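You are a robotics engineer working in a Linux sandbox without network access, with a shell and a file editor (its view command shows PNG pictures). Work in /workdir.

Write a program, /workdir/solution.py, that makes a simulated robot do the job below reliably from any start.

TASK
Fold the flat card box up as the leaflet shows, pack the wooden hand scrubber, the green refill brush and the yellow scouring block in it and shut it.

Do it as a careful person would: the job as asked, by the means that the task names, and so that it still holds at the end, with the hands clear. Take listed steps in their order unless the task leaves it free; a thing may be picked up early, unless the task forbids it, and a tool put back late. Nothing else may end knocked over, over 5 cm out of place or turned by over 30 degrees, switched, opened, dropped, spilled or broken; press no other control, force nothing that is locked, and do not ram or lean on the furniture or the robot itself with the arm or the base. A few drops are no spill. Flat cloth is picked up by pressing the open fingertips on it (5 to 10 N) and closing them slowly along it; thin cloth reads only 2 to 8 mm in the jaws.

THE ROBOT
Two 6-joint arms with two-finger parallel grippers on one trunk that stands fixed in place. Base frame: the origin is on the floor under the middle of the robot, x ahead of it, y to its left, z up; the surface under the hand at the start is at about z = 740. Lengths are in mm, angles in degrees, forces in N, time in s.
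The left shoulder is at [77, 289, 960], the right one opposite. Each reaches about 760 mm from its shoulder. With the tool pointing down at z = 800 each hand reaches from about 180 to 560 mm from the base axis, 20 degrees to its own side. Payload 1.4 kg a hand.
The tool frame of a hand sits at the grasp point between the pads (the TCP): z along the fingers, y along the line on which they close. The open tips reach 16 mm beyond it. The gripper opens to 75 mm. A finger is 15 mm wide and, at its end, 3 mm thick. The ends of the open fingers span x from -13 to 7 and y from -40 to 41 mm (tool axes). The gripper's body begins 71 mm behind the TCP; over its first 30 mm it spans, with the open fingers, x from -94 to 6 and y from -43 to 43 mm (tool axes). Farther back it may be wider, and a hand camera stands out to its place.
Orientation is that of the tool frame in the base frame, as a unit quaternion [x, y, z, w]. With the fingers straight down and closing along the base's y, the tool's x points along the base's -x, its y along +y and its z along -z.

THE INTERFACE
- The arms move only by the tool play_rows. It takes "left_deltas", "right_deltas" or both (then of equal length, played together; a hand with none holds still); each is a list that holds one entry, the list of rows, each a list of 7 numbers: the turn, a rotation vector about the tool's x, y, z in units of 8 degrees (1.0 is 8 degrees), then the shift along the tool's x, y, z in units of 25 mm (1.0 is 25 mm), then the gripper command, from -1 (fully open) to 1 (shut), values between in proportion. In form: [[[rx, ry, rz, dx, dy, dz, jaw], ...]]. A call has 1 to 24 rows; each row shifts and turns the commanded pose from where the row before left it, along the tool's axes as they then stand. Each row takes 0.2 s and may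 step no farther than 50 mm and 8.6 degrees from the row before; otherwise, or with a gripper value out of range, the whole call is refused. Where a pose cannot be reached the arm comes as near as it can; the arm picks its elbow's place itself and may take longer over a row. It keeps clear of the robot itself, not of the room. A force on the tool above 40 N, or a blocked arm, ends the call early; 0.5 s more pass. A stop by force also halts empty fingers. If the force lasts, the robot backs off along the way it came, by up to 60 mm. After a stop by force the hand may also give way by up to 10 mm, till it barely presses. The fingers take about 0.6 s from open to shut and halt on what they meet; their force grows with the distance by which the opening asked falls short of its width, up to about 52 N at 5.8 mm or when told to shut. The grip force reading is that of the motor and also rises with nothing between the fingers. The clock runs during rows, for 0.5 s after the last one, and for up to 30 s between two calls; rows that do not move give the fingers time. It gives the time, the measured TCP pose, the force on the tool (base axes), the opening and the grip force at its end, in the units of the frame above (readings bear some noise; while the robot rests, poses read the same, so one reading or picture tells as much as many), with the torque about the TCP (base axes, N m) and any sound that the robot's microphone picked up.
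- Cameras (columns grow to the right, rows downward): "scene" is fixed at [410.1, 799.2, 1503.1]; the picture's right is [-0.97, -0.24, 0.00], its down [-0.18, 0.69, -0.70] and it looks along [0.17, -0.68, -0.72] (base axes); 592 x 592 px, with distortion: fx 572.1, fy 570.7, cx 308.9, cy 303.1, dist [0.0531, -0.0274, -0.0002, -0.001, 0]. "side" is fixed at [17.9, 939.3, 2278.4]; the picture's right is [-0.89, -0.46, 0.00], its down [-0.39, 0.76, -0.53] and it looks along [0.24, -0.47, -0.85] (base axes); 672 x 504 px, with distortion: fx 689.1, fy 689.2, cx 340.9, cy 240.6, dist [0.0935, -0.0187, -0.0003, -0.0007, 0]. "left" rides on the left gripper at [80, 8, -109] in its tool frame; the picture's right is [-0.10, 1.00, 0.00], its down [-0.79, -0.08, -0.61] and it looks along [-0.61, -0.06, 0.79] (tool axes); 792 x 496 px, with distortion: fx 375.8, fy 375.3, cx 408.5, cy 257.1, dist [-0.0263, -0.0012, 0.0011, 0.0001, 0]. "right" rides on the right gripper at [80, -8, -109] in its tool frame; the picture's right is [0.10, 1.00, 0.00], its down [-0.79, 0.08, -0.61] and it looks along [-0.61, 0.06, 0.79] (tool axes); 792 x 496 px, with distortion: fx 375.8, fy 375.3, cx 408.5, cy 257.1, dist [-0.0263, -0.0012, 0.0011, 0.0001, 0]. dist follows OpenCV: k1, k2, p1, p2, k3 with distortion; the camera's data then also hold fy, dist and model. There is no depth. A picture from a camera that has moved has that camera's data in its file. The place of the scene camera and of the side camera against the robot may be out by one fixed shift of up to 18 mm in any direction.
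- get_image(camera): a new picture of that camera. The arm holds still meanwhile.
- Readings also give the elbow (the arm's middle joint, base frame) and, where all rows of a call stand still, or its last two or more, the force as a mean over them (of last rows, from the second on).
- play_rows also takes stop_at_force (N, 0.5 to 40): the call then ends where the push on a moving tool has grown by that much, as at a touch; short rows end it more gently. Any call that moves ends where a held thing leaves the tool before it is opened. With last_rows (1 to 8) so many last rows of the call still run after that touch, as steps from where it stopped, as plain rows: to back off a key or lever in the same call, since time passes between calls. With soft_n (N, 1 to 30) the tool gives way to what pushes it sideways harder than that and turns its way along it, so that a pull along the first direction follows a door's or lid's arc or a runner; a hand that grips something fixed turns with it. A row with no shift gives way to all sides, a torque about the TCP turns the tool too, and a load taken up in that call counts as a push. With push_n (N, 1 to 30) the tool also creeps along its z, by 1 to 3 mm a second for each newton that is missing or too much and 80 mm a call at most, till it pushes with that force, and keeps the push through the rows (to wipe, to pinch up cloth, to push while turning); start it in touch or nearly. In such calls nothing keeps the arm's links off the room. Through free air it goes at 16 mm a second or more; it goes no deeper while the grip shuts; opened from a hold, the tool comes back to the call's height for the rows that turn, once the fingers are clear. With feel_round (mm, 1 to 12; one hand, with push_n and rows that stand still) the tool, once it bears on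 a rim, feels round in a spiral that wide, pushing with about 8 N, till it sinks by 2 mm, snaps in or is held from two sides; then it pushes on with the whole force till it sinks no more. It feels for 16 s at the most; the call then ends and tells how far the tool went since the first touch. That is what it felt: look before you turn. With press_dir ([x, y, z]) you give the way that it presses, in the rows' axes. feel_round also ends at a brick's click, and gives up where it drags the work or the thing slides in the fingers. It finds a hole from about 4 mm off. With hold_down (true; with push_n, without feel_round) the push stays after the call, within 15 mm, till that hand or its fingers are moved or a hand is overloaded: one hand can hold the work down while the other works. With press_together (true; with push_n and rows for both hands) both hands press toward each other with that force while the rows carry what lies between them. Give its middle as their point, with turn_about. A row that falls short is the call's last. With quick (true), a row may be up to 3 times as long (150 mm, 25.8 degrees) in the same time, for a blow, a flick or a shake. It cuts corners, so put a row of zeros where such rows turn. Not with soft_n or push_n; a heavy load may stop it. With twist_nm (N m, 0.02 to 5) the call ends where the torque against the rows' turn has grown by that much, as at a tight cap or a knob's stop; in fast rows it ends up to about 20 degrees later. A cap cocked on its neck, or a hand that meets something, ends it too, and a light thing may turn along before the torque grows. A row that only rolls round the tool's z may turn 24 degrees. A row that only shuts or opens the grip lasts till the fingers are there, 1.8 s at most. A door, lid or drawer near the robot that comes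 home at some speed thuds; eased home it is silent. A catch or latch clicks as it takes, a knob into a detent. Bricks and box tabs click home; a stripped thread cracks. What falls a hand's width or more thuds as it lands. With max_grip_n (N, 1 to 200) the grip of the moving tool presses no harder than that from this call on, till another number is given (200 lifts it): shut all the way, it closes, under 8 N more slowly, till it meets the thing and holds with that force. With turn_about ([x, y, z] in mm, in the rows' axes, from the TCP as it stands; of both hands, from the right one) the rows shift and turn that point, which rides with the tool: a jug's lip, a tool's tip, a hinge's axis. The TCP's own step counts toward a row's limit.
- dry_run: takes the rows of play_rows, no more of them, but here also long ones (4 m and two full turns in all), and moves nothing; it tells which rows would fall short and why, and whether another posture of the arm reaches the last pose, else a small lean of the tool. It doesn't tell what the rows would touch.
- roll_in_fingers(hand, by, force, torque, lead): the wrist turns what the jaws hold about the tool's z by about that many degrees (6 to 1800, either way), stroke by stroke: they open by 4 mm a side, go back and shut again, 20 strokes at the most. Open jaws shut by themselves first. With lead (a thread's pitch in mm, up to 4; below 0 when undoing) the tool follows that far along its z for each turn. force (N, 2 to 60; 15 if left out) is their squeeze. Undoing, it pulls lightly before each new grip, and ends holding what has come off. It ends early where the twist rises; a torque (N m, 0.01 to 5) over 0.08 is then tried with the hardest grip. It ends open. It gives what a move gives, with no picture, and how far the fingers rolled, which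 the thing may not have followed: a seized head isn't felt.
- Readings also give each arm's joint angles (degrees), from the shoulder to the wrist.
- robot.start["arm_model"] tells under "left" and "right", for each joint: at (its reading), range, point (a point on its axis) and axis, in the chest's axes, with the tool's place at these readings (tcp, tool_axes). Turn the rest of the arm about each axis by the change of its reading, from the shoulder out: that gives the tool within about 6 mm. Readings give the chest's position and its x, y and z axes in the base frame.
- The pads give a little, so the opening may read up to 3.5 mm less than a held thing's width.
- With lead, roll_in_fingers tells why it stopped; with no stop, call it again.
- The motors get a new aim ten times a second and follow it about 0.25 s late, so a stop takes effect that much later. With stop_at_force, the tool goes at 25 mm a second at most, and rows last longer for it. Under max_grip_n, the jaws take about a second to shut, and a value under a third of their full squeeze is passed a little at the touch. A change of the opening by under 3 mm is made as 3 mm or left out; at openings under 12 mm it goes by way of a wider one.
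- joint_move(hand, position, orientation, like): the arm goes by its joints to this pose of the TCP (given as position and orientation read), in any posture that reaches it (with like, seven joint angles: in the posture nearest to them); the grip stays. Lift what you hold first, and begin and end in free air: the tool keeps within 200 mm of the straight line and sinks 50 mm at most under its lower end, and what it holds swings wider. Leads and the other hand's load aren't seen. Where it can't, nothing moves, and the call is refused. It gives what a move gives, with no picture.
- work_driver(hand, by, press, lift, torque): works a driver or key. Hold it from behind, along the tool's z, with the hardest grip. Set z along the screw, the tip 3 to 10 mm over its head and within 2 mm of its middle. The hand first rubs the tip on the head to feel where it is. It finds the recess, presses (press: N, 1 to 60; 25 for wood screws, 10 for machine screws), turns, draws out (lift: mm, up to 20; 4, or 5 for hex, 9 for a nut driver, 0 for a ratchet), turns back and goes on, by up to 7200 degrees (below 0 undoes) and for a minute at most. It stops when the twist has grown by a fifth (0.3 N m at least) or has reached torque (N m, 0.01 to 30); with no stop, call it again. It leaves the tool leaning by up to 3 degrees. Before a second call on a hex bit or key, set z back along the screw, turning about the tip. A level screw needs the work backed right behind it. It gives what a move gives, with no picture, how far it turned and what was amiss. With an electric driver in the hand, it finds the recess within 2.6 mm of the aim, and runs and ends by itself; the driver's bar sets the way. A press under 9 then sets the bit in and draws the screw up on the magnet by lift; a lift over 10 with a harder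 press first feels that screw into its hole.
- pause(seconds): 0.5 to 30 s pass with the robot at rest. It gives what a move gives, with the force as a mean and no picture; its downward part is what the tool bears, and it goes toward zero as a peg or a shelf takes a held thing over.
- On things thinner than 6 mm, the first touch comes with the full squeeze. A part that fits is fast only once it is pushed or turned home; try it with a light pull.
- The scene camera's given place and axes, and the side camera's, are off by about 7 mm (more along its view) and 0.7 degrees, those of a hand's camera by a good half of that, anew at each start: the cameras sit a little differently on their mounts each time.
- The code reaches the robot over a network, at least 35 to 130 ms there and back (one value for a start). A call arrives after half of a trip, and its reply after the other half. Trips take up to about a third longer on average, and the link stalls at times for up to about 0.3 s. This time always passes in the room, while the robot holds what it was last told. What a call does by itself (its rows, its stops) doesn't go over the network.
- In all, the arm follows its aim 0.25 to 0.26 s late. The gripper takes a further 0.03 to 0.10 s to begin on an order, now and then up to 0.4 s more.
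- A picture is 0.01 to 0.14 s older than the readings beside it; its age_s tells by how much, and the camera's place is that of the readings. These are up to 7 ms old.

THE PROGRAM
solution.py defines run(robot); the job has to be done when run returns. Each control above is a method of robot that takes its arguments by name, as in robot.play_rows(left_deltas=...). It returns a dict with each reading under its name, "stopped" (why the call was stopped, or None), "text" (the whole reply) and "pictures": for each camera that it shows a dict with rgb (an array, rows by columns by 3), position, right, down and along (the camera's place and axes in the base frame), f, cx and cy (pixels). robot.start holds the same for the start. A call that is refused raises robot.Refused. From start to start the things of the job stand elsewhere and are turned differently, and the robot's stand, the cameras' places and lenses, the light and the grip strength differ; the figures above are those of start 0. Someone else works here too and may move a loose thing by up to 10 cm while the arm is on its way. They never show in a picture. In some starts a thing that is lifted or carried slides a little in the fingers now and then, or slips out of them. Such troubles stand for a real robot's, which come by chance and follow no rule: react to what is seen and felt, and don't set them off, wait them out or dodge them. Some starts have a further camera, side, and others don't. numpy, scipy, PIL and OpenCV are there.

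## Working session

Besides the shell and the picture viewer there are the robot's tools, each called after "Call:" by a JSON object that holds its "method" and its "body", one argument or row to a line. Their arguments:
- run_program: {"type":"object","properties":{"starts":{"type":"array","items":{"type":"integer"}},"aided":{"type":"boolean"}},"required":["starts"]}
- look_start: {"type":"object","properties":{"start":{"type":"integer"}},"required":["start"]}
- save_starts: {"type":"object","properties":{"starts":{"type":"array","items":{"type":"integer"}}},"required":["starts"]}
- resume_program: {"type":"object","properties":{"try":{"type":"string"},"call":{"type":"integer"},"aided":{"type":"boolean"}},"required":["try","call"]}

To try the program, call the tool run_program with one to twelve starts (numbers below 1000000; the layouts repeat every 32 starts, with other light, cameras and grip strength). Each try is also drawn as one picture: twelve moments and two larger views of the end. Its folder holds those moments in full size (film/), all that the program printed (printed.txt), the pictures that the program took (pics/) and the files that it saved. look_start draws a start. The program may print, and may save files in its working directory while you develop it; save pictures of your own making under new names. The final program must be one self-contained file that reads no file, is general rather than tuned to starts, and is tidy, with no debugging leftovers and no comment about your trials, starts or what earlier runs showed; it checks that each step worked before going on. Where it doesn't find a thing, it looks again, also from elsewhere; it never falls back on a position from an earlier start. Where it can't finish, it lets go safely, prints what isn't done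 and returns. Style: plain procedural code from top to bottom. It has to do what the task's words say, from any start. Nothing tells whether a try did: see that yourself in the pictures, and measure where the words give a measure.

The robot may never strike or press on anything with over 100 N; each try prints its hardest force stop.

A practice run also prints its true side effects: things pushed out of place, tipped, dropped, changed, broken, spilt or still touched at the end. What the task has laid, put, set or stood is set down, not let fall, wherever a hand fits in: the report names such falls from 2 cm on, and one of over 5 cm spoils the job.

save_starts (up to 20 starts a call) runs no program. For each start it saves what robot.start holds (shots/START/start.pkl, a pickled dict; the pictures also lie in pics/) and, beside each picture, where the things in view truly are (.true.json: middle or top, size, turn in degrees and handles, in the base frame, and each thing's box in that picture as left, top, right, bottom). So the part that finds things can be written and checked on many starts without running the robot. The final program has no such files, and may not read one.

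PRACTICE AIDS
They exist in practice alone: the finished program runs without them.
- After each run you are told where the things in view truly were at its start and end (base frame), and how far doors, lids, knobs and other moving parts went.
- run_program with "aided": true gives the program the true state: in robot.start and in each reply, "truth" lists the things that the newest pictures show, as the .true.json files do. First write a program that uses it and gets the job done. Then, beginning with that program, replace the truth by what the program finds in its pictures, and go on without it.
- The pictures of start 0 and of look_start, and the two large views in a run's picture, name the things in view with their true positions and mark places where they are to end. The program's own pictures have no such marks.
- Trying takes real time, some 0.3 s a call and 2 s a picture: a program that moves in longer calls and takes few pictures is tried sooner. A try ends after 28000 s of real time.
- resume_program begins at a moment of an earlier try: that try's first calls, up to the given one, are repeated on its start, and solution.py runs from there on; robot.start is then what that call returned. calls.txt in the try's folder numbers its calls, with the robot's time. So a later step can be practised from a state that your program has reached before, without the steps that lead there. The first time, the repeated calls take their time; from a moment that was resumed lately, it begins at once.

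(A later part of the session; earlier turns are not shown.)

View /tmp/a.png

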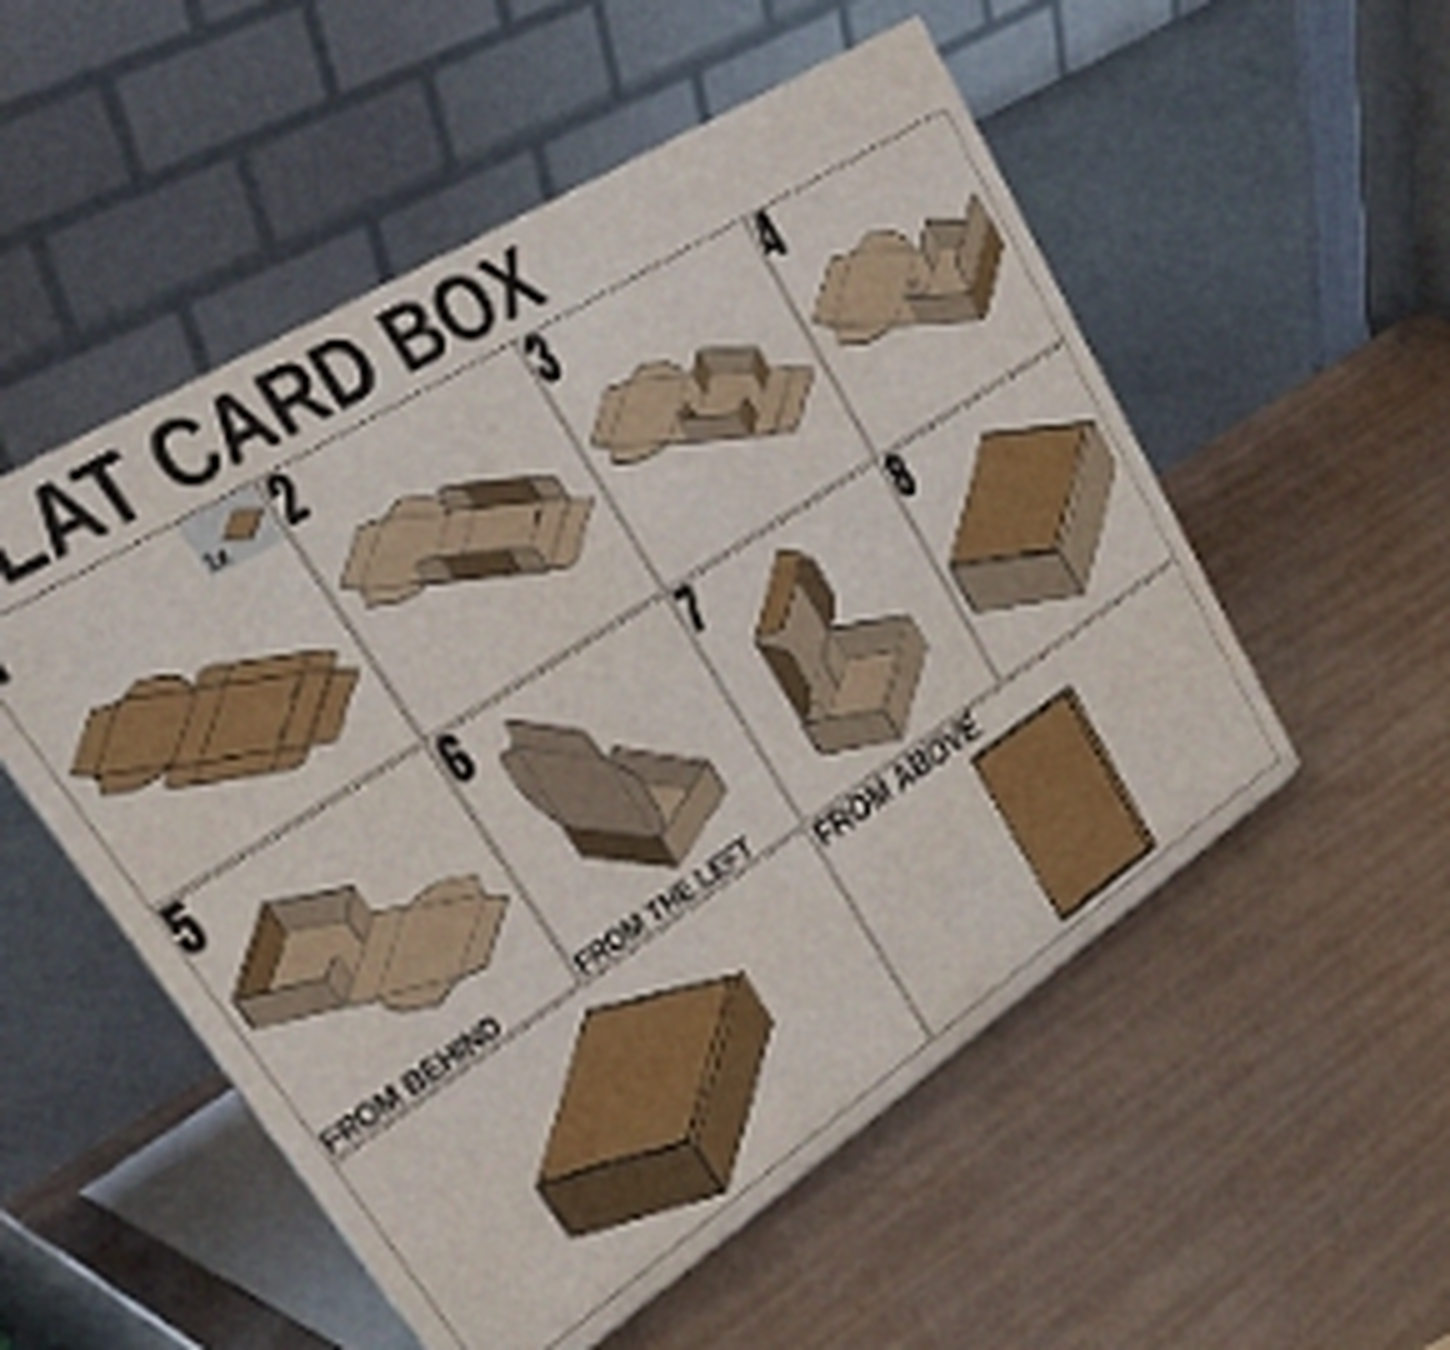

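View /tmp/b.png

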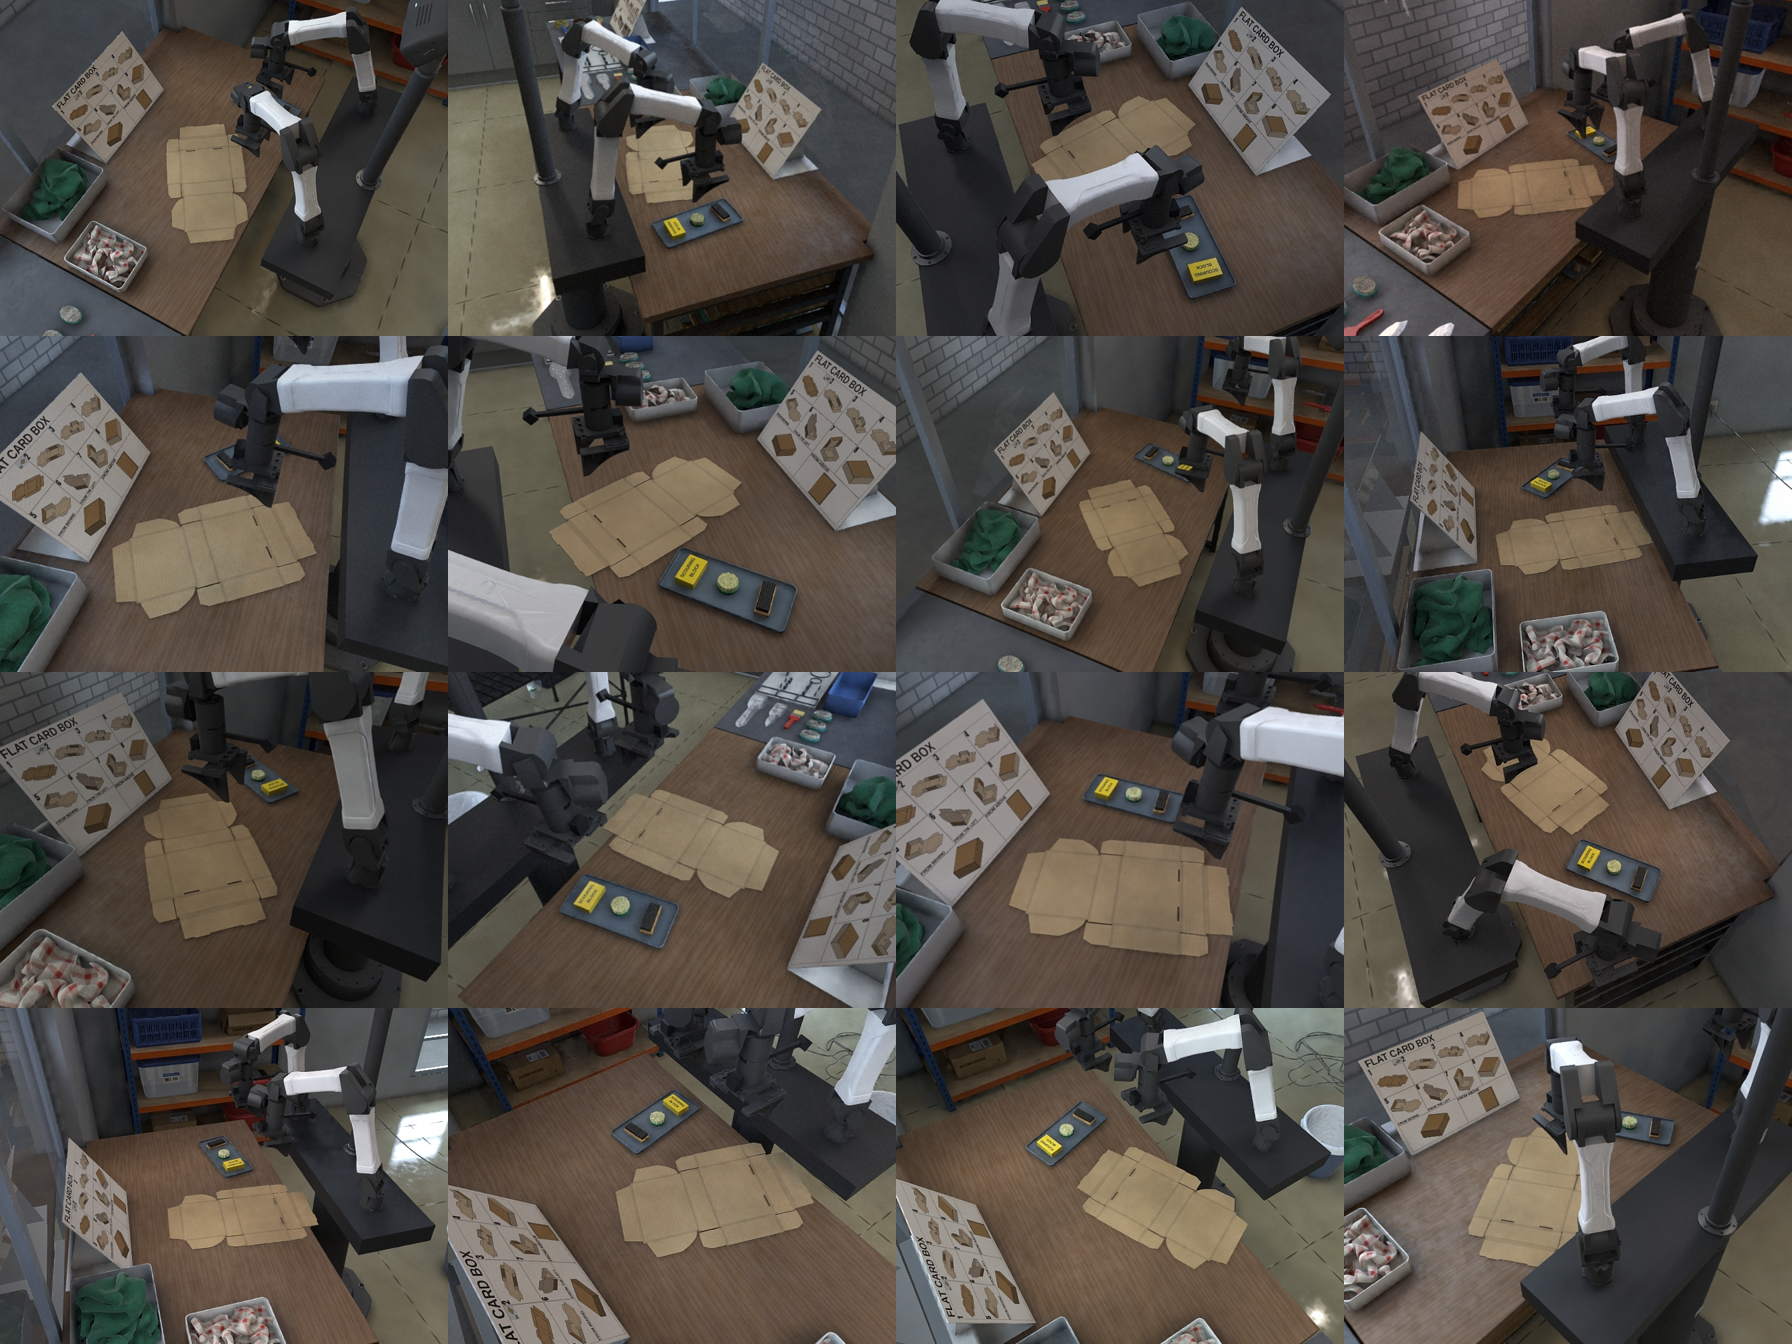

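```bash
cd /workdir; cat > geo.py <<'E'
import json,glob,numpy as np
acc={}
for s in range(32):
    T={}
    for f in glob.glob(f'shots/{s}/pics/*.true.json'):
        for t in json.load(open(f))['things']: T[t['name']]=t
    b=T['flat card box']; c=np.array(b['centre'][:2])
    # refine yaw from pivots on the centre line
    P=[np.array(T['flat card box '+n][k][:2])-c for n in ['front wall','wall top','inner wall','back wall','lid','lid flap'] if 'flat card box '+n in T for k in ('pivot','centre')]
    u=np.linalg.svd(np.array(P))[2][0]
    y0=np.radians(b['yaw']); ey=np.array([-np.sin(y0),np.cos(y0)])
    if u@ey<0:u=-u
    R=np.array([[u[1],-u[0]],u])
    for n,t in T.items():
        if 'moves' in t:
            for k in ('pivot','centre','handles'):
                if k in t:
                    p=np.array(t[k]).ravel()
                    acc.setdefault((n,k),[]).append(list(R@(p[:2]-c))+[p[2]])
            acc.setdefault((n,'axis'),[]).append(list(R@np.array(t['axis'][:2]))+[0])
for k in sorted(acc): print(k[0][14:],k[1],np.round(np.mean(acc[k],0),1),len(acc[k]))
E
python3 geo.py; python3 -c "
from PIL import Image
W=Image.new('RGB',(2*792,2*496))
for i,(s,c) in enumerate([(2,'left'),(2,'right'),(19,'left'),(9,'left')]):
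    W.paste(Image.open(f'shots/{s}/pics/000_{c}.png').convert('RGB'),((i%2)*792,(i//2)*496))
W.save('/tmp/a.png')
"; pip list 2>/dev/null
```

```text
back wall axis [1. 0. 0.] 32
back wall centre [  0.  103.1 741. ] 32
back wall pivot [ -0.   76.4 741. ] 32
front wall axis [-1. -0.  0.] 32
front wall centre [   0.  -103.5  741. ] 32
front wall pivot [ 1.00e-01 -7.68e+01  7.41e+02] 32
inner wall axis [-1. -0.  0.] 30
inner wall centre [ 1.000e-01 -1.627e+02  7.410e+02] 30
inner wall handles [ 1.000e-01 -1.808e+02  7.410e+02] 30
inner wall pivot [ 1.000e-01 -1.366e+02  7.410e+02] 30
left back ear axis [1. 0. 0.] 31
left back ear centre [-123.   102.5  741. ] 31
left back ear handles [-112.3  125.1  741. ] 31
left back ear pivot [-123.6   73.   741. ] 31
left front ear axis [-1. -0.  0.] 30
left front ear centre [-123.1 -102.7  741. ] 30
left front ear handles [-112.5 -125.3  741. ] 30
left front ear pivot [-123.8  -73.4  741. ] 30
left lid wing axis [-0.  1.  0.] 12
left lid wing centre [-112.   204.3  741. ] 12
left lid wing handles [-128.9  216.9  741. ] 12
left lid wing pivot [-92.  201.2 741. ] 12
left side axis [-0.  1.  0.] 32
left side centre [-1.232e+02 -2.000e-01  7.410e+02] 32
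left side pivot [-9.65e+01 -2.00e-01  7.41e+02] 32
lid axis [1. 0. 0.] 15
lid centre [2.000e-01 2.011e+02 7.410e+02] 15
lid pivot [3.000e-01 1.294e+02 7.410e+02] 15
lid flap axis [1. 0. 0.] 4
lid flap centre [ -0.  294.5 741. ] 4
lid flap handles [1.000e-01 3.092e+02 7.410e+02] 4
lid flap pivot [2.000e-01 2.722e+02 7.410e+02] 4
right back ear axis [1. 0. 0.] 21
right back ear centre [122.9 102.5 741. ] 21
right back ear handles [118.7 125.1 741. ] 21
right back ear pivot [123.7  73.1 741. ] 21
right front ear axis [-1. -0.  0.] 25
right front ear centre [ 123.  -102.7  741. ] 25
right front ear handles [ 118.8 -125.4  741. ] 25
right front ear pivot [123.8 -73.3 741. ] 25
right lid wing axis [ 0. -1.  0.] 4
right lid wing centre [112.5 204.5 741. ] 4
right lid wing handles [129.  216.9 741. ] 4
right lid wing pivot [ 91.7 201.5 741. ] 4
right side axis [ 0. -1.  0.] 28
right side centre [ 1.232e+02 -1.000e-01  7.410e+02] 28
right side pivot [ 9.65e+01 -2.00e-01  7.41e+02] 28
wall top axis [-1. -0.  0.] 30
wall top centre [ 1.000e-01 -1.334e+02  7.410e+02] 30
wall top pivot [  -0.  -129.8  741. ] 30
```

View /tmp/a.png

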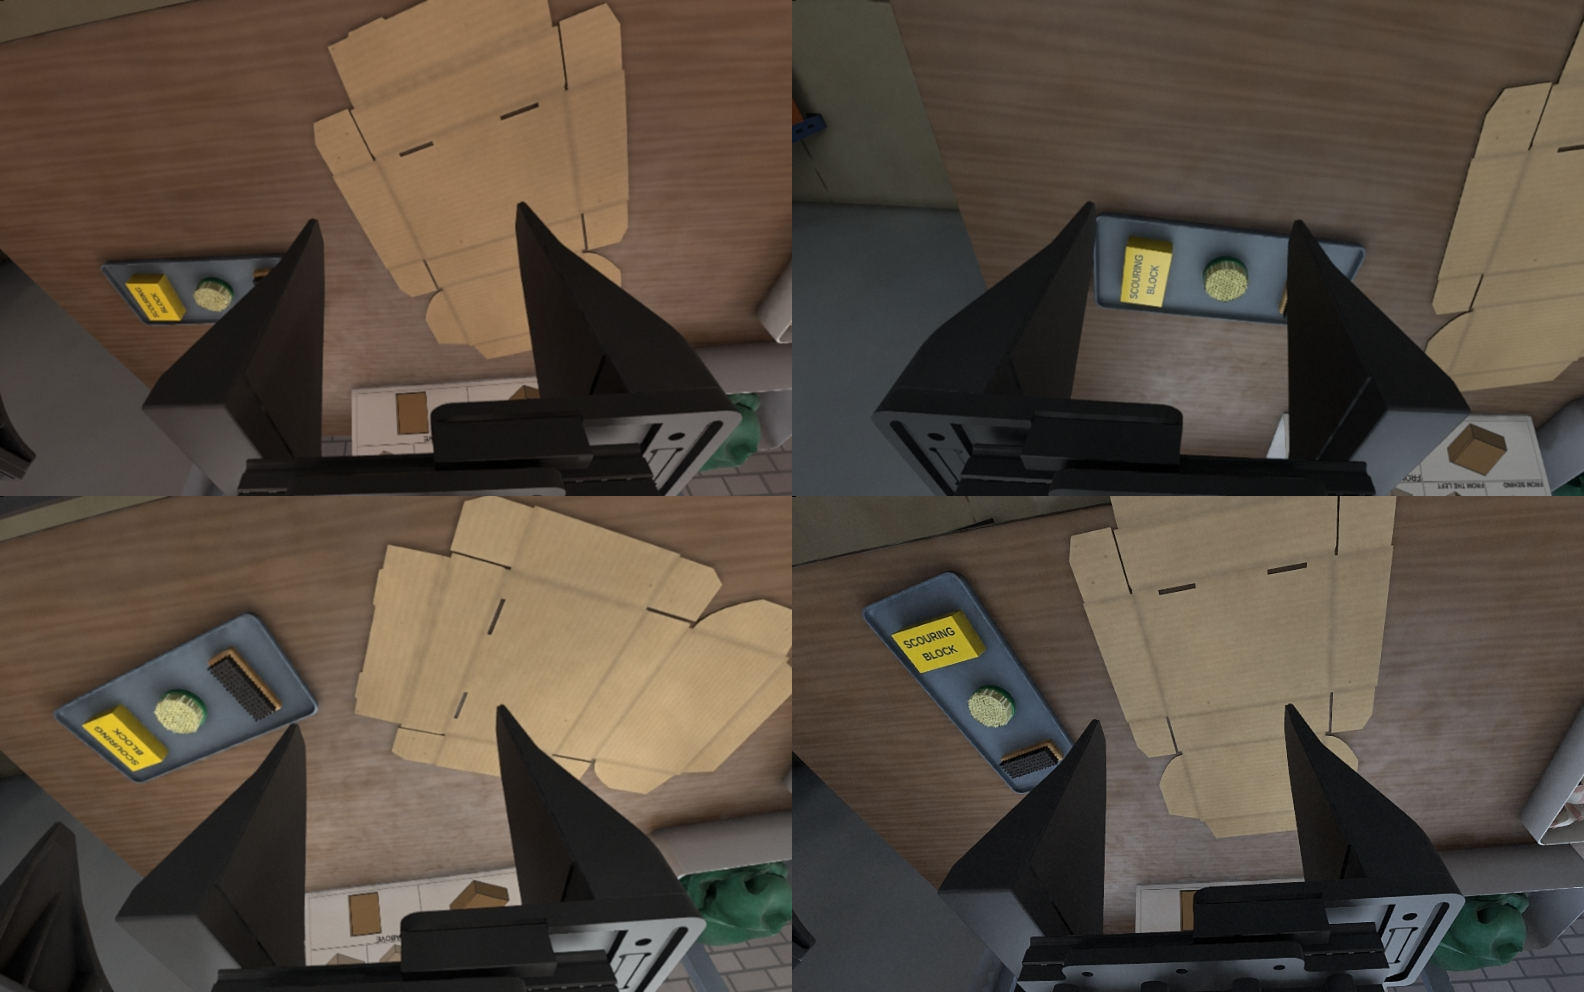

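```bash
mkdir -p /workdir/dev; cd /workdir/dev; cat > vlib.py <<'E'
import json,glob,pickle,numpy as np,cv2
def load(s): return pickle.load(open(f'/workdir/shots/{s}/start.pkl','rb'))
def truth(s):
    T={}
    for f in glob.glob(f'/workdir/shots/{s}/pics/*.true.json'):
        for t in json.load(open(f))['things']: T[t['name']]=t
    return T
def boxpose(T):
    b=T['flat card box']; c=np.array(b['centre'][:2])
    P=[np.array(T['flat card box '+n][k][:2])-c for n in ['front wall','wall top','inner wall','back wall','lid','lid flap'] if 'flat card box '+n in T for k in ('pivot','centre')]
    u=np.linalg.svd(np.array(P))[2][0]
    y0=np.radians(b['yaw']); ey=np.array([-np.sin(y0),np.cos(y0)])
    if u@ey<0:u=-u
    return c[0],c[1],np.arctan2(-u[0],u[1])
def proj(p,X):
    R=np.array([p['right'],p['down'],p['along']])
    Y=(X-np.array(p['position']))@R.T
    x=Y[...,0]/Y[...,2];y=Y[...,1]/Y[...,2]
    k1,k2,p1,p2,k3=p.get('dist',[0]*5)
    r2=x*x+y*y; g=1+k1*r2+k2*r2*r2+k3*r2**3
    xd=x*g+2*p1*x*y+p2*(r2+2*x*x); yd=y*g+p1*(r2+2*y*y)+2*p2*x*y
    return np.stack([p['f']*xd+p['cx'],p.get('fy',p['f'])*yd+p['cy']],-1)
def rect(p,pose,xr=(-180,180),yr=(-220,350),k=2,z=743):
    xs=np.arange(xr[0],xr[1],1/k); ys=np.arange(yr[1],yr[0],-1/k)
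    X,Y=np.meshgrid(xs,ys); c,s=np.cos(pose[2]),np.sin(pose[2])
    W=np.stack([pose[0]+c*X-s*Y,pose[1]+s*X+c*Y,np.full_like(X,z)],-1)
    uv=proj(p,W).astype(np.float32)
    return cv2.remap(p['rgb'],uv[...,0],uv[...,1],cv2.INTER_CUBIC)
E
python3 -c "
from vlib import *
ims=[]
for s,c in [(2,'left'),(19,'left'),(14,'scene'),(1,'scene')]:
    ims.append(rect(load(s)['pictures'][c],boxpose(truth(s)),k=1.3))
cv2.imwrite('/tmp/a.png',np.hstack(ims)[...,::-1])
"
```

```text
(no output)
```

View /tmp/a.png

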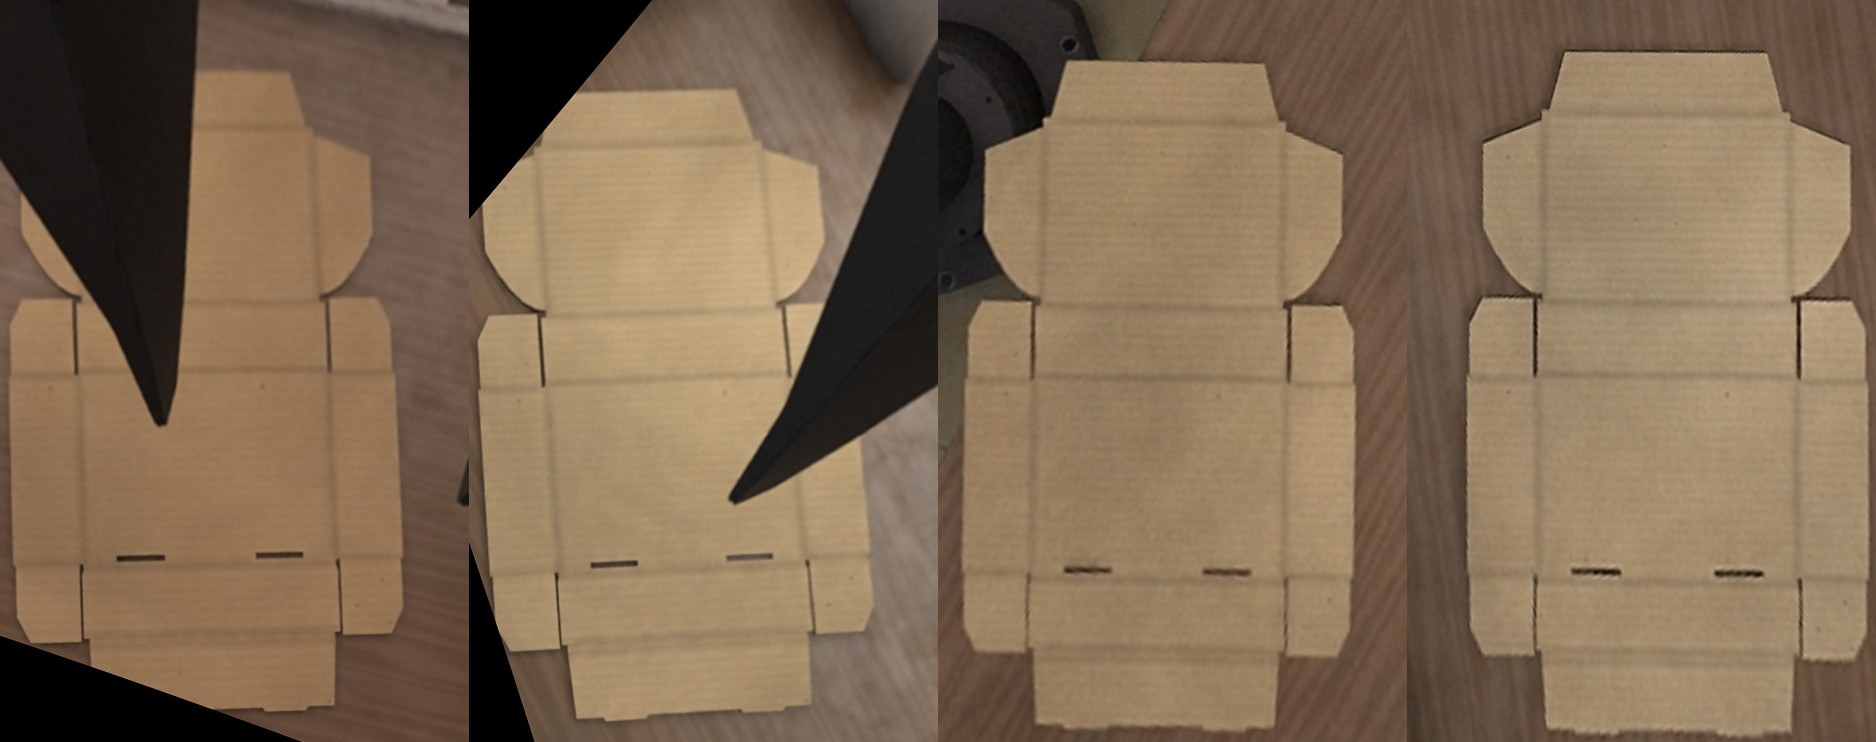

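```bash
cd /workdir
cat > solution.py <<'E'
import numpy as np, pickle
from scipy.spatial.transform import Rotation as Rot
DOWN=np.diag([-1.,1,-1])
def run(robot):
    log=[]
    st={'r':robot.start}
    def meas(h):
        r=st['r']; return np.array(r[h+'_position']),Rot.from_quat(r[h+'_orientation']).as_matrix()
    cmd={h:meas(h) for h in ('left','right')}
    def go(h,p,R,jaw=-1,v=25,pic=False):
        p0,R0=cmd[h]; p=np.array(p,float)
        rv=Rot.from_matrix(R0.T@R).as_rotvec()
        n=int(max(1,np.ceil(np.linalg.norm(p-p0)/v),np.ceil(np.degrees(np.linalg.norm(rv))/8)))
        rows=[]
        for i in range(n):
            Ri=R0@Rot.from_rotvec(rv*i/n).as_matrix()
            rows.append(list(np.degrees(rv)/n/8)+list(Ri.T@(p-p0)/n/25)+[jaw])
        for i in range(0,n,24):
            st['r']=r=robot.play_rows(**{h+'_deltas':[rows[i:i+24]]})
        cmd[h]=(p,R)
        pm,Rm=meas(h)
        print(h,'t',r['t'],'cmd',p,'err',np.round(pm-p,1),np.round(np.degrees(Rot.from_matrix(Rm@R.T).as_rotvec()),1),'F',r[h+'_wrist_force'],r['stopped'],list(r['pictures']))
        if pic:
            g=robot.get_image(camera=h); log.append((h,p,R,r,g))
        return r
    r=go('left',cmd['left'][0],cmd['left'][1]); print(r['text']); print(r.keys())
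    for i in range(3): go('left',cmd['left'][0],cmd['left'][1])
    go('right',[330,-320,950],DOWN)
    def Rz(a): return Rot.from_euler('z',a,degrees=True).as_matrix()
    def Ry(a): return Rot.from_euler('y',a,degrees=True).as_matrix()
    def Rx(a): return Rot.from_euler('x',a,degrees=True).as_matrix()
    for p,R in [([380,70,900],DOWN),([380,70,850],DOWN),([380,70,800],DOWN),([380,70,850],DOWN),([430,70,850],DOWN),([380,70,850],DOWN),([380,120,850],DOWN),([380,70,850],DOWN),([380,70,850],Rz(-40)@DOWN),([380,70,850],Rz(-80)@DOWN),([380,70,850],Rz(40)@DOWN),([380,70,850],Ry(20)@DOWN),([380,70,850],Ry(-25)@DOWN),([380,70,850],Rx(-25)@DOWN),([380,220,850],DOWN)]:
        go('left',p,R,pic=True)
    print(log[-1][-1]['text']); print(log[-1][-1].keys())
    for i in range(8): go('left',cmd['left'][0]+[1,0,0],DOWN)
    for i in range(8): go('left',cmd['left'][0]+[0,0,1],DOWN)
    for i in range(8): go('left',cmd['left'][0]-[0,0,1],DOWN)
    print(robot.pause(seconds=2)['text'])
    go('left',cmd['left'][0],DOWN,jaw=1,pic=True)
    go('left',cmd['left'][0],DOWN,jaw=1,pic=True)
    print(robot.dry_run(left_deltas=[[[0,0,0,-20,0,0,1]]])['text'])
    pickle.dump(log,open('log.pkl','wb'))
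E
```

```text
(no output)
```

Call:
{"method": "run_program", "body": {
  "starts": [1],
  "aided": true
}}

```text
start 1: the program ran to its end; ended at 52 s after 65 calls; force stops 0; side effects: none; picture: runs/003_start1/film.png
truly, at the start (base frame, mm): flat card box middle [381.0, 70.0, 741.0], turned -10.0 degrees; wooden hand scrubber middle [472.0, -235.0, 754.0], turned 102.0 degrees; flat card box inside top [382.0, 71.0, 743.0], turned -10.0 degrees; green refill brush middle [388.0, -244.0, 754.0], turned -82.0 degrees; yellow scouring block middle [304.0, -259.0, 754.0], turned 95.0 degrees; flat card box left side middle [260.0, 92.0, 741.0], turned to 0.0 degrees (shut 90.0, open 0.0); flat card box left front ear middle [242.0, -9.0, 741.0], turned to -0.0 degrees (shut 90.0, open 0.0); grey order tray middle [388.0, -247.0, 746.0], turned 98.0 degrees; flat card box front wall middle [363.0, -32.0, 741.0], turned to -0.0 degrees (shut 90.0, open 0.0); flat card box left back ear middle [279.0, 193.0, 741.0], turned to 0.0 degrees (shut 90.0, open 0.0); flat card box wall top middle [358.0, -61.0, 741.0], turned to -0.0 degrees (shut 90.0, open 0.0); flat card box inner wall middle [352.0, -90.0, 741.0], turned to 0.0 degrees (shut 90.0, open 0.0); flat card box back wall middle [400.0, 171.0, 741.0], turned to -0.0 degrees (shut 90.0, open 0.0); flat card box right side middle [503.0, 48.0, 741.0], turned to 0.0 degrees (shut 90.0, open 0.0); flat card box left lid wing middle [308.0, 291.0, 741.0], turned to 0.0 degrees (shut 90.0, open 0.0); flat card box right front ear middle [484.0, -53.0, 741.0], turned to -0.0 degrees (shut 90.0, open 0.0)
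truly, at the end (base frame, mm): flat card box middle [381.0, 70.0, 741.0], turned -10.0 degrees; wooden hand scrubber middle [472.0, -235.0, 754.0], turned 102.0 degrees; flat card box inside top [382.0, 71.0, 743.0], turned -10.0 degrees; green refill brush middle [388.0, -244.0, 754.0], turned -82.0 degrees; yellow scouring block middle [304.0, -259.0, 754.0], turned 95.0 degrees; flat card box back wall middle [400.0, 171.0, 741.0], turned to -0.0 degrees (shut 90.0, open 0.0); flat card box lid middle [417.0, 268.0, 741.0], turned to 0.0 degrees (shut 90.0, open 0.0); flat card box left lid wing middle [308.0, 291.0, 741.0], turned to 0.0 degrees (shut 90.0, open 0.0); flat card box left back ear middle [279.0, 193.0, 741.0], turned to 0.0 degrees (shut 90.0, open 0.0); flat card box right lid wing middle [528.0, 251.0, 741.0], turned to 0.0 degrees (shut 90.0, open 0.0); flat card box lid flap middle [434.0, 360.0, 741.0], turned to 0.0 degrees (shut 90.0, open 0.0); flat card box right back ear middle [521.0, 149.0, 741.0], turned to 0.0 degrees (shut 90.0, open 0.0); flat card box left side middle [260.0, 92.0, 741.0], turned to 0.0 degrees (shut 90.0, open 0.0); grey order tray middle [388.0, -247.0, 746.0], turned 98.0 degrees; flat card box right side middle [503.0, 48.0, 741.0], turned to 0.0 degrees (shut 90.0, open 0.0); flat card box front wall middle [363.0, -32.0, 741.0], turned to -0.0 degrees (shut 90.0, open 0.0)
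truly, parts that move: flat card box left side turns from 90 (shut) to 0 (open) degrees: 0 at the start, 0 to 0 on the way, 0 at the end; flat card box left front ear turns from 90 (shut) to 0 (open) degrees: -0 at the start, -0 to -0 on the way, -0 at the end; flat card box front wall turns from 90 (shut) to 0 (open) degrees: -0 at the start, -0 to -0 on the way, -0 at the end; flat card box left back ear turns from 90 (shut) to 0 (open) degrees: 0 at the start, 0 to 0 on the way, 0 at the end; flat card box wall top turns from 90 (shut) to 0 (open) degrees: -0 at the start, -0 to -0 on the way, -0 at the end; flat card box inner wall turns from 90 (shut) to 0 (open) degrees: 0 at the start, 0 to 0 on the way, 0 at the end; flat card box back wall turns from 90 (shut) to 0 (open) degrees: -0 at the start, -0 to -0 on the way, -0 at the end; flat card box right side turns from 90 (shut) to 0 (open) degrees: 0 at the start, 0 to 0 on the way, 0 at the end
 [-0.6  0.8  0.2] F [-3.2, 0.3, -1.4] None []
left t 37.6 cmd [388. 220. 854.] err [-5.1 -2.9 -4.2] [-0.6  0.9  0.2] F [-3.5, 0.4, -0.7] None []
left t 38.4 cmd [388. 220. 855.] err [-5.5 -2.8 -4.9] [-0.6  1.   0.2] F [-3.1, -0.5, -1.5] None []
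left t 39.2 cmd [388. 220. 856.] err [-5.8 -2.5 -5.5] [-0.5  1.1  0.2] F [-3.1, -0.9, -1.5] None []
left t 40.0 cmd [388. 220. 857.] err [-6.2 -2.8 -5.7] [-0.5  1.1  0.3] F [-2.0, 0.0, -2.3] None []
left t 40.8 cmd [388. 220. 858.] err [-5.5 -2.8 -5.8] [-0.5  1.1  0.3] F [-2.1, -0.6, -0.5] None []
left t 41.5 cmd [388. 220. 857.] err [-5.4 -2.8 -4.7] [-0.5  1.1  0.3] F [-1.9, -0.5, -0.5] None []
left t 42.3 cmd [388. 220. 856.] err [-5.2 -2.8 -3.7] [-0.5  1.1  0.3] F [-1.8, -0.1, -1.0] None []
left t 43.1 cmd [388. 220. 855.] err [-4.9 -2.8 -2.8] [-0.5  1.1  0.3] F [-2.1, -0.8, -1.0] None []
left t 43.9 cmd [388. 220. 854.] err [-4.8 -2.8 -1.9] [-0.5  1.1  0.3] F [-1.3, 0.3, -1.3] None []
left t 44.7 cmd [388. 220. 853.] err [-4.7 -2.7 -0.8] [-0.5  1.1  0.3] F [-1.7, -0.1, -0.3] None []
left t 45.5 cmd [388. 220. 852.] err [-4.3 -2.7 -0.1] [-0.6  1.   0.3] F [-0.8, 0.3, 0.3] None []
left t 46.3 cmd [388. 220. 851.] err [-3.8 -2.7  0.9] [-0.6  0.8  0.3] F [-0.7, 0.2, -0.7] None []
left t 47.1 cmd [388. 220. 850.] err [-2.8 -3.2  1.7] [-0.6  0.6  0.3] F [-0.9, -0.2, -0.8] None []
t: 49.7
left_position: [385.4, 216.8, 851.6]
left_orientation: [-0.003, 1.0, -0.005, -0.005]
left_wrist_force: [0.0, -0.1, 0.3]
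left_mean force: [-0.75, -0.38, 0.29]
left_wrist_torque: [-0.03, 0.05, 0.03]
left_finger_gap: 75.1
left_gripper_force: 0.1
left_joint angles: [12.3, 29.1, 0.0, 97.9, 53.5, 89.2, 12.6]
left_elbow: [205.1, 267.7, 1191.1]
right_position: [330.2, -318.6, 951.1]
right_orientation: [-0.003, 1.0, 0.003, 0.001]
right_wrist_force: [-0.6, -0.2, 0.4]
right_mean force: [-0.34, -0.03, 0.25]
right_wrist_torque: [0.07, 0.01, 0.04]
right_finger_gap: 75.1
right_gripper_force: 0.0
right_joint angles: [-3.5, 9.6, 0.0, 100.7, 69.6, 89.7, -3.9]
right_elbow: [124.0, -303.9, 1220.0]
chest position: [0.0, 0.0, 960.1]
chest axes: [[1.0, 0.0, 0.0], [0.0, 1.0, 0.0], [0.0, 0.0, 1.0]]
left t 50.9 cmd [388. 220. 850.] err [-2.5 -3.   1.6] [-0.6  0.5  0.2] F [-0.5, 0.0, 0.6] None []
left t 51.7 cmd [388. 220. 850.] err [-2.4 -3.   1.6] [-0.6  0.5  0.2] F [-0.2, -0.4, 0.7] None []
left hand would fall short: row 1 (row 1: joint 4 at its end (1 is at the shoulder); short by 358.0 mm and 0.0 degrees; no clear posture reaches the last pose from here)
```

```bash
cd /workdir/runs/003_start1; ls . pics | head -60; head -90 printed.txt | cut -c1-220; head -5 calls.txt | cut -c1-300
```

```text
.:
calls.txt
film
film.png
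log.pkl
pics
printed.txt
solution.py

pics:
000_left.json
000_left.png
000_right.json
000_right.png
000_scene.json
000_scene.png
000_side.json
000_side.png
008_left.json
008_left.png
010_left.json
010_left.png
012_left.json
012_left.png
014_left.json
014_left.png
016_left.json
016_left.png
019_left.json
019_left.png
021_left.json
021_left.png
023_left.json
023_left.png
025_left.json
025_left.png
028_left.json
028_left.png
030_left.json
030_left.png
033_left.json
033_left.png
035_left.json
035_left.png
037_left.json
037_left.png
040_left.json
040_left.png
071_left.json
071_left.png
073_left.json
073_left.png
left t 0.8 cmd [266.1  50.4 954.5] err [0.1 0.  0. ] [0. 0. 0.] F [0.0, 0.6, 0.0] None []
t: 0.8
left_position: [266.2, 50.4, 954.5]
left_orientation: [0.005, 1.0, -0.008, -0.002]
left_wrist_force: [0.0, 0.6, 0.0]
left_mean force: [0.13, -0.03, -0.04]
left_wrist_torque: [-0.03, 0.03, 0.02]
left_finger_gap: 75.1
left_gripper_force: 0.2
left_joint angles: [44.6, 17.6, 0.0, 90.0, 71.9, 89.2, 44.0]
left_elbow: [130.9, 229.9, 1212.1]
right_position: [330.5, -318.7, 951.9]
right_orientation: [-0.008, 1.0, 0.003, 0.003]
right_wrist_force: [0.1, -0.6, 0.5]
right_mean force: [0.04, 0.28, 0.06]
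right_wrist_torque: [-0.01, 0.01, -0.03]
right_finger_gap: 75.1
right_gripper_force: 0.1
right_joint angles: [-3.5, 9.5, 0.0, 100.6, 69.7, 89.5, -4.4]
right_elbow: [122.9, -304.0, 1219.9]
left joints allow a turn about the tool's z of: [170.0, -70.0]
chest position: [0.0, 0.0, 960.1]
chest axes: [[1.0, 0.0, 0.0], [0.0, 1.0, 0.0], [0.0, 0.0, 1.0]]
dict_keys(['stopped', 'text', 't', 'left_position', 'left_orientation', 'left_wrist_force', 'left_mean force', 'left_wrist_torque', 'left_finger_gap', 'left_gripper_force', 'left_joint angles', 'left_elbow', 'right_posit
left t 1.6 cmd [266.1  50.4 954.5] err [0.1 0.  0. ] [0. 0. 0.] F [0.0, -0.1, -0.6] None []
left t 2.4 cmd [266.1  50.4 954.5] err [0.1 0.  0. ] [0. 0. 0.] F [-0.4, -0.8, -0.5] None []
left t 3.2 cmd [266.1  50.4 954.5] err [0.1 0.  0. ] [0. 0. 0.] F [0.0, -0.2, 0.1] None []
right t 4.0 cmd [ 330. -320.  950.] err [0.6 1.4 1.8] [ 0.5 -0.3  0.6] F [0.0, 0.1, 1.9] None []
left t 5.9 cmd [380.  70. 900.] err [-6.  -1.4  3.2] [-0.3  0.6  0.3] F [-4.5, 2.4, -1.9] None []
left t 6.9 cmd [380.  70. 850.] err [-4.8 -2.2  9.2] [-0.1  0.8  0.5] F [0.6, -0.2, 0.6] None []
left t 8.0 cmd [380.  70. 800.] err [-2.5 -4.1  9.5] [-0.2  0.7  0.3] F [-0.6, 0.0, 1.1] None []
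left t 9.1 cmd [380.  70. 850.] err [ -4.1  -2.5 -15.6] [0.2 1.3 0.3] F [0.3, -0.5, -1.6] None []
left t 10.2 cmd [430.  70. 850.] err [ 2.4 -5.8  2. ] [-1.3 -1.4  1. ] F [-4.5, 2.6, -1.3] None []
left t 11.3 cmd [380.  70. 850.] err [-4.4  3.7 -6. ] [ 1.   2.5 -0.6] F [3.0, -2.7, 0.2] None []
left t 12.4 cmd [380. 120. 850.] err [-4.4 -2.8 -4.9] [0.6 1.8 1.4] F [4.7, -2.2, -0.7] None []
left t 13.4 cmd [380.  70. 850.] err [1.9 0.3 5. ] [-1.  -1.  -0.9] F [-4.2, 2.1, -0.5] None []
left t 15.2 cmd [380.  70. 850.] err [-1.4 -0.2  3.3] [-0.6 -0.4  3.3] F [-3.2, 3.1, 0.5] None []
left t 16.8 cmd [380.  70. 850.] err [-1.7  2.4 -6. ] [0.6 1.1 3.3] F [4.5, -3.7, -1.5] None []
left t 20.5 cmd [380.  70. 850.] err [-4.5 -0.2 -6.6] [ 0.5  1.5 -3.5] F [4.4, -3.1, 0.1] None []
left t 22.4 cmd [380.  70. 850.] err [ 6.4 -2.3 -0.4] [ 0.4 -2.7  2.1] F [-5.0, 2.3, -0.9] None []
left t 24.3 cmd [380.  70. 850.] err [-10.4   4.5  -6.4] [ 1.   4.5 -0.9] F [2.3, -2.6, -0.5] None []
left t 26.0 cmd [380.  70. 850.] err [ 2.7  4.3 -2.1] [ 2.3 -2.   1.5] F [-4.2, 1.6, -0.1] None []
left t 27.9 cmd [380. 220. 850.] err [ 1.5 -9.4 -5.9] [-1.7  0.5  0.8] F [2.5, -1.0, -1.2] None []
taken
dict_keys(['stopped', 'text', 'taken', 'truth', 'pictures'])
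left t 28.7 cmd [381. 220. 850.] err [-1.1 -5.2 -5.9] [-0.6  0.8  0.3] F [0.9, -1.2, -0.8] None []
left t 29.5 cmd [382. 220. 850.] err [-2.2 -5.1 -5.8] [-0.6  0.9  0.3] F [0.1, -1.5, -1.0] None []
left t 30.3 cmd [383. 220. 850.] err [-3.5 -4.6 -5.6] [-0.6  1.   0.2] F [-0.2, -0.2, -1.3] None []
left t 31.1 cmd [384. 220. 850.] err [-4.7 -4.2 -5.5] [-0.6  1.1  0.2] F [-1.0, -1.1, -0.9] None []
left t 31.9 cmd [385. 220. 850.] err [-6.1 -3.5 -5.5] [-0.6  1.1  0.2] F [-2.4, 0.6, -1.8] None []
left t 32.9 cmd [386. 220. 850.] err [-6.5 -3.5 -4.7] [-0.6  1.1  0.2] F [-3.0, -0.9, -1.5] None []
left t 33.6 cmd [387. 220. 850.] err [-5.3 -3.6 -3.6] [-0.6  0.8  0.2] F [-3.3, -1.1, -1.0] None []
left t 34.4 cmd [388. 220. 850.] err [-5.1 -3.7 -2.5] [-0.7  0.6  0.2] F [-3.4, -0.3, -0.8] None []
left t 35.2 cmd [388. 220. 851.] err [-4.7 -3.  -2.6] [-0.6  0.7  0.2] F [-3.1, -0.1, -1.0] None []
left t 36.0 cmd [388. 220. 852.] err [-4.8 -2.9 -3.4] [-0.6  0.7  0.2] F [-3.0, -1.1, -1.4] None []
left t 36.8 cmd [388. 220. 853.] err [-5.  -3.2 -4.1] [-0.6  0.8  0.2] F [-3.2, 0.3, -1.4] None []
left t 37.6 cmd [388. 220. 854.] err [-5.1 -2.9 -4.2] [-0.6  0.9  0.2] F [-3.5, 0.4, -0.7] None []
left t 38.4 cmd [388. 220. 855.] err [-5.5 -2.8 -4.9] [-0.6  1.   0.2] F [-3.1, -0.5, -1.5] None []
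left t 39.2 cmd [388. 220. 856.] err [-5.8 -2.5 -5.5] [-0.5  1.1  0.2] F [-3.1, -0.9, -1.5] None []
left t 40.0 cmd [388. 220. 857.] err [-6.2 -2.8 -5.7] [-0.5  1.1  0.3] F [-2.0, 0.0, -2.3] None []
left t 40.8 cmd [388. 220. 858.] err [-5.5 -2.8 -5.8] [-0.5  1.1  0.3] F [-2.1, -0.6, -0.5] None []
left t 41.5 cmd [388. 220. 857.] err [-5.4 -2.8 -4.7] [-0.5  1.1  0.3] F [-1.9, -0.5, -0.5] None []
left t 42.3 cmd [388. 220. 856.] err [-5.2 -2.8 -3.7] [-0.5  1.1  0.3] F [-1.8, -0.1, -1.0] None []
left t 43.1 cmd [388. 220. 855.] err [-4.9 -2.8 -2.8] [-0.5  1.1  0.3] F [-2.1, -0.8, -1.0] None []
left t 43.9 cmd [388. 220. 854.] err [-4.8 -2.8 -1.9] [-0.5  1.1  0.3] F [-1.3, 0.3, -1.3] None []
left t 44.7 cmd [388. 220. 853.] err [-4.7 -2.7 -0.8] [-0.5  1.1  0.3] F [-1.7, -0.1, -0.3] None []
left t 45.5 cmd [388. 220. 852.] err [-4.3 -2.7 -0.1] [-0.6  1.   0.3] F [-0.8, 0.3, 0.3] None []
left t 46.3 cmd [388. 220. 851.] err [-3.8 -2.7  0.9] [-0.6  0.8  0.3] F [-0.7, 0.2, -0.7] None []
left t 47.1 cmd [388. 220. 850.] err [-2.8 -3.2  1.7] [-0.6  0.6  0.3] F [-0.9, -0.2, -0.8] None []
t: 49.7
left_position: [385.4, 216.8, 851.6]
left_orientation: [-0.003, 1.0, -0.005, -0.005]
left_wrist_force: [0.0, -0.1, 0.3]
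left_mean force: [-0.75, -0.38, 0.29]
left_wrist_torque: [-0.03, 0.05, 0.03]
left_finger_gap: 75.1
left_gripper_force: 0.1
left_joint angles: [12.3, 29.1, 0.0, 97.9, 53.5, 89.2, 12.6]
left_elbow: [205.1, 267.7, 1191.1]
right_position: [330.2, -318.6, 951.1]
right_orientation: [-0.003, 1.0, 0.003, 0.001]
right_wrist_force: [-0.6, -0.2, 0.4]
right_mean force: [-0.34, -0.03, 0.25]
right_wrist_torque: [0.07, 0.01, 0.04]
right_finger_gap: 75.1
right_gripper_force: 0.0
right_joint angles: [-3.5, 9.6, 0.0, 100.7, 69.6, 89.7, -3.9]
right_elbow: [124.0, -303.9, 1220.0]
chest position: [0.0, 0.0, 960.1]
chest axes: [[1.0, 0.0, 0.0], [0.0, 1.0, 0.0], [0.0, 0.0, 1.0]]
1 0.8 s play_rows
2 1.6 s play_rows
3 2.4 s play_rows
4 3.2 s play_rows
5 4.0 s play_rows
```

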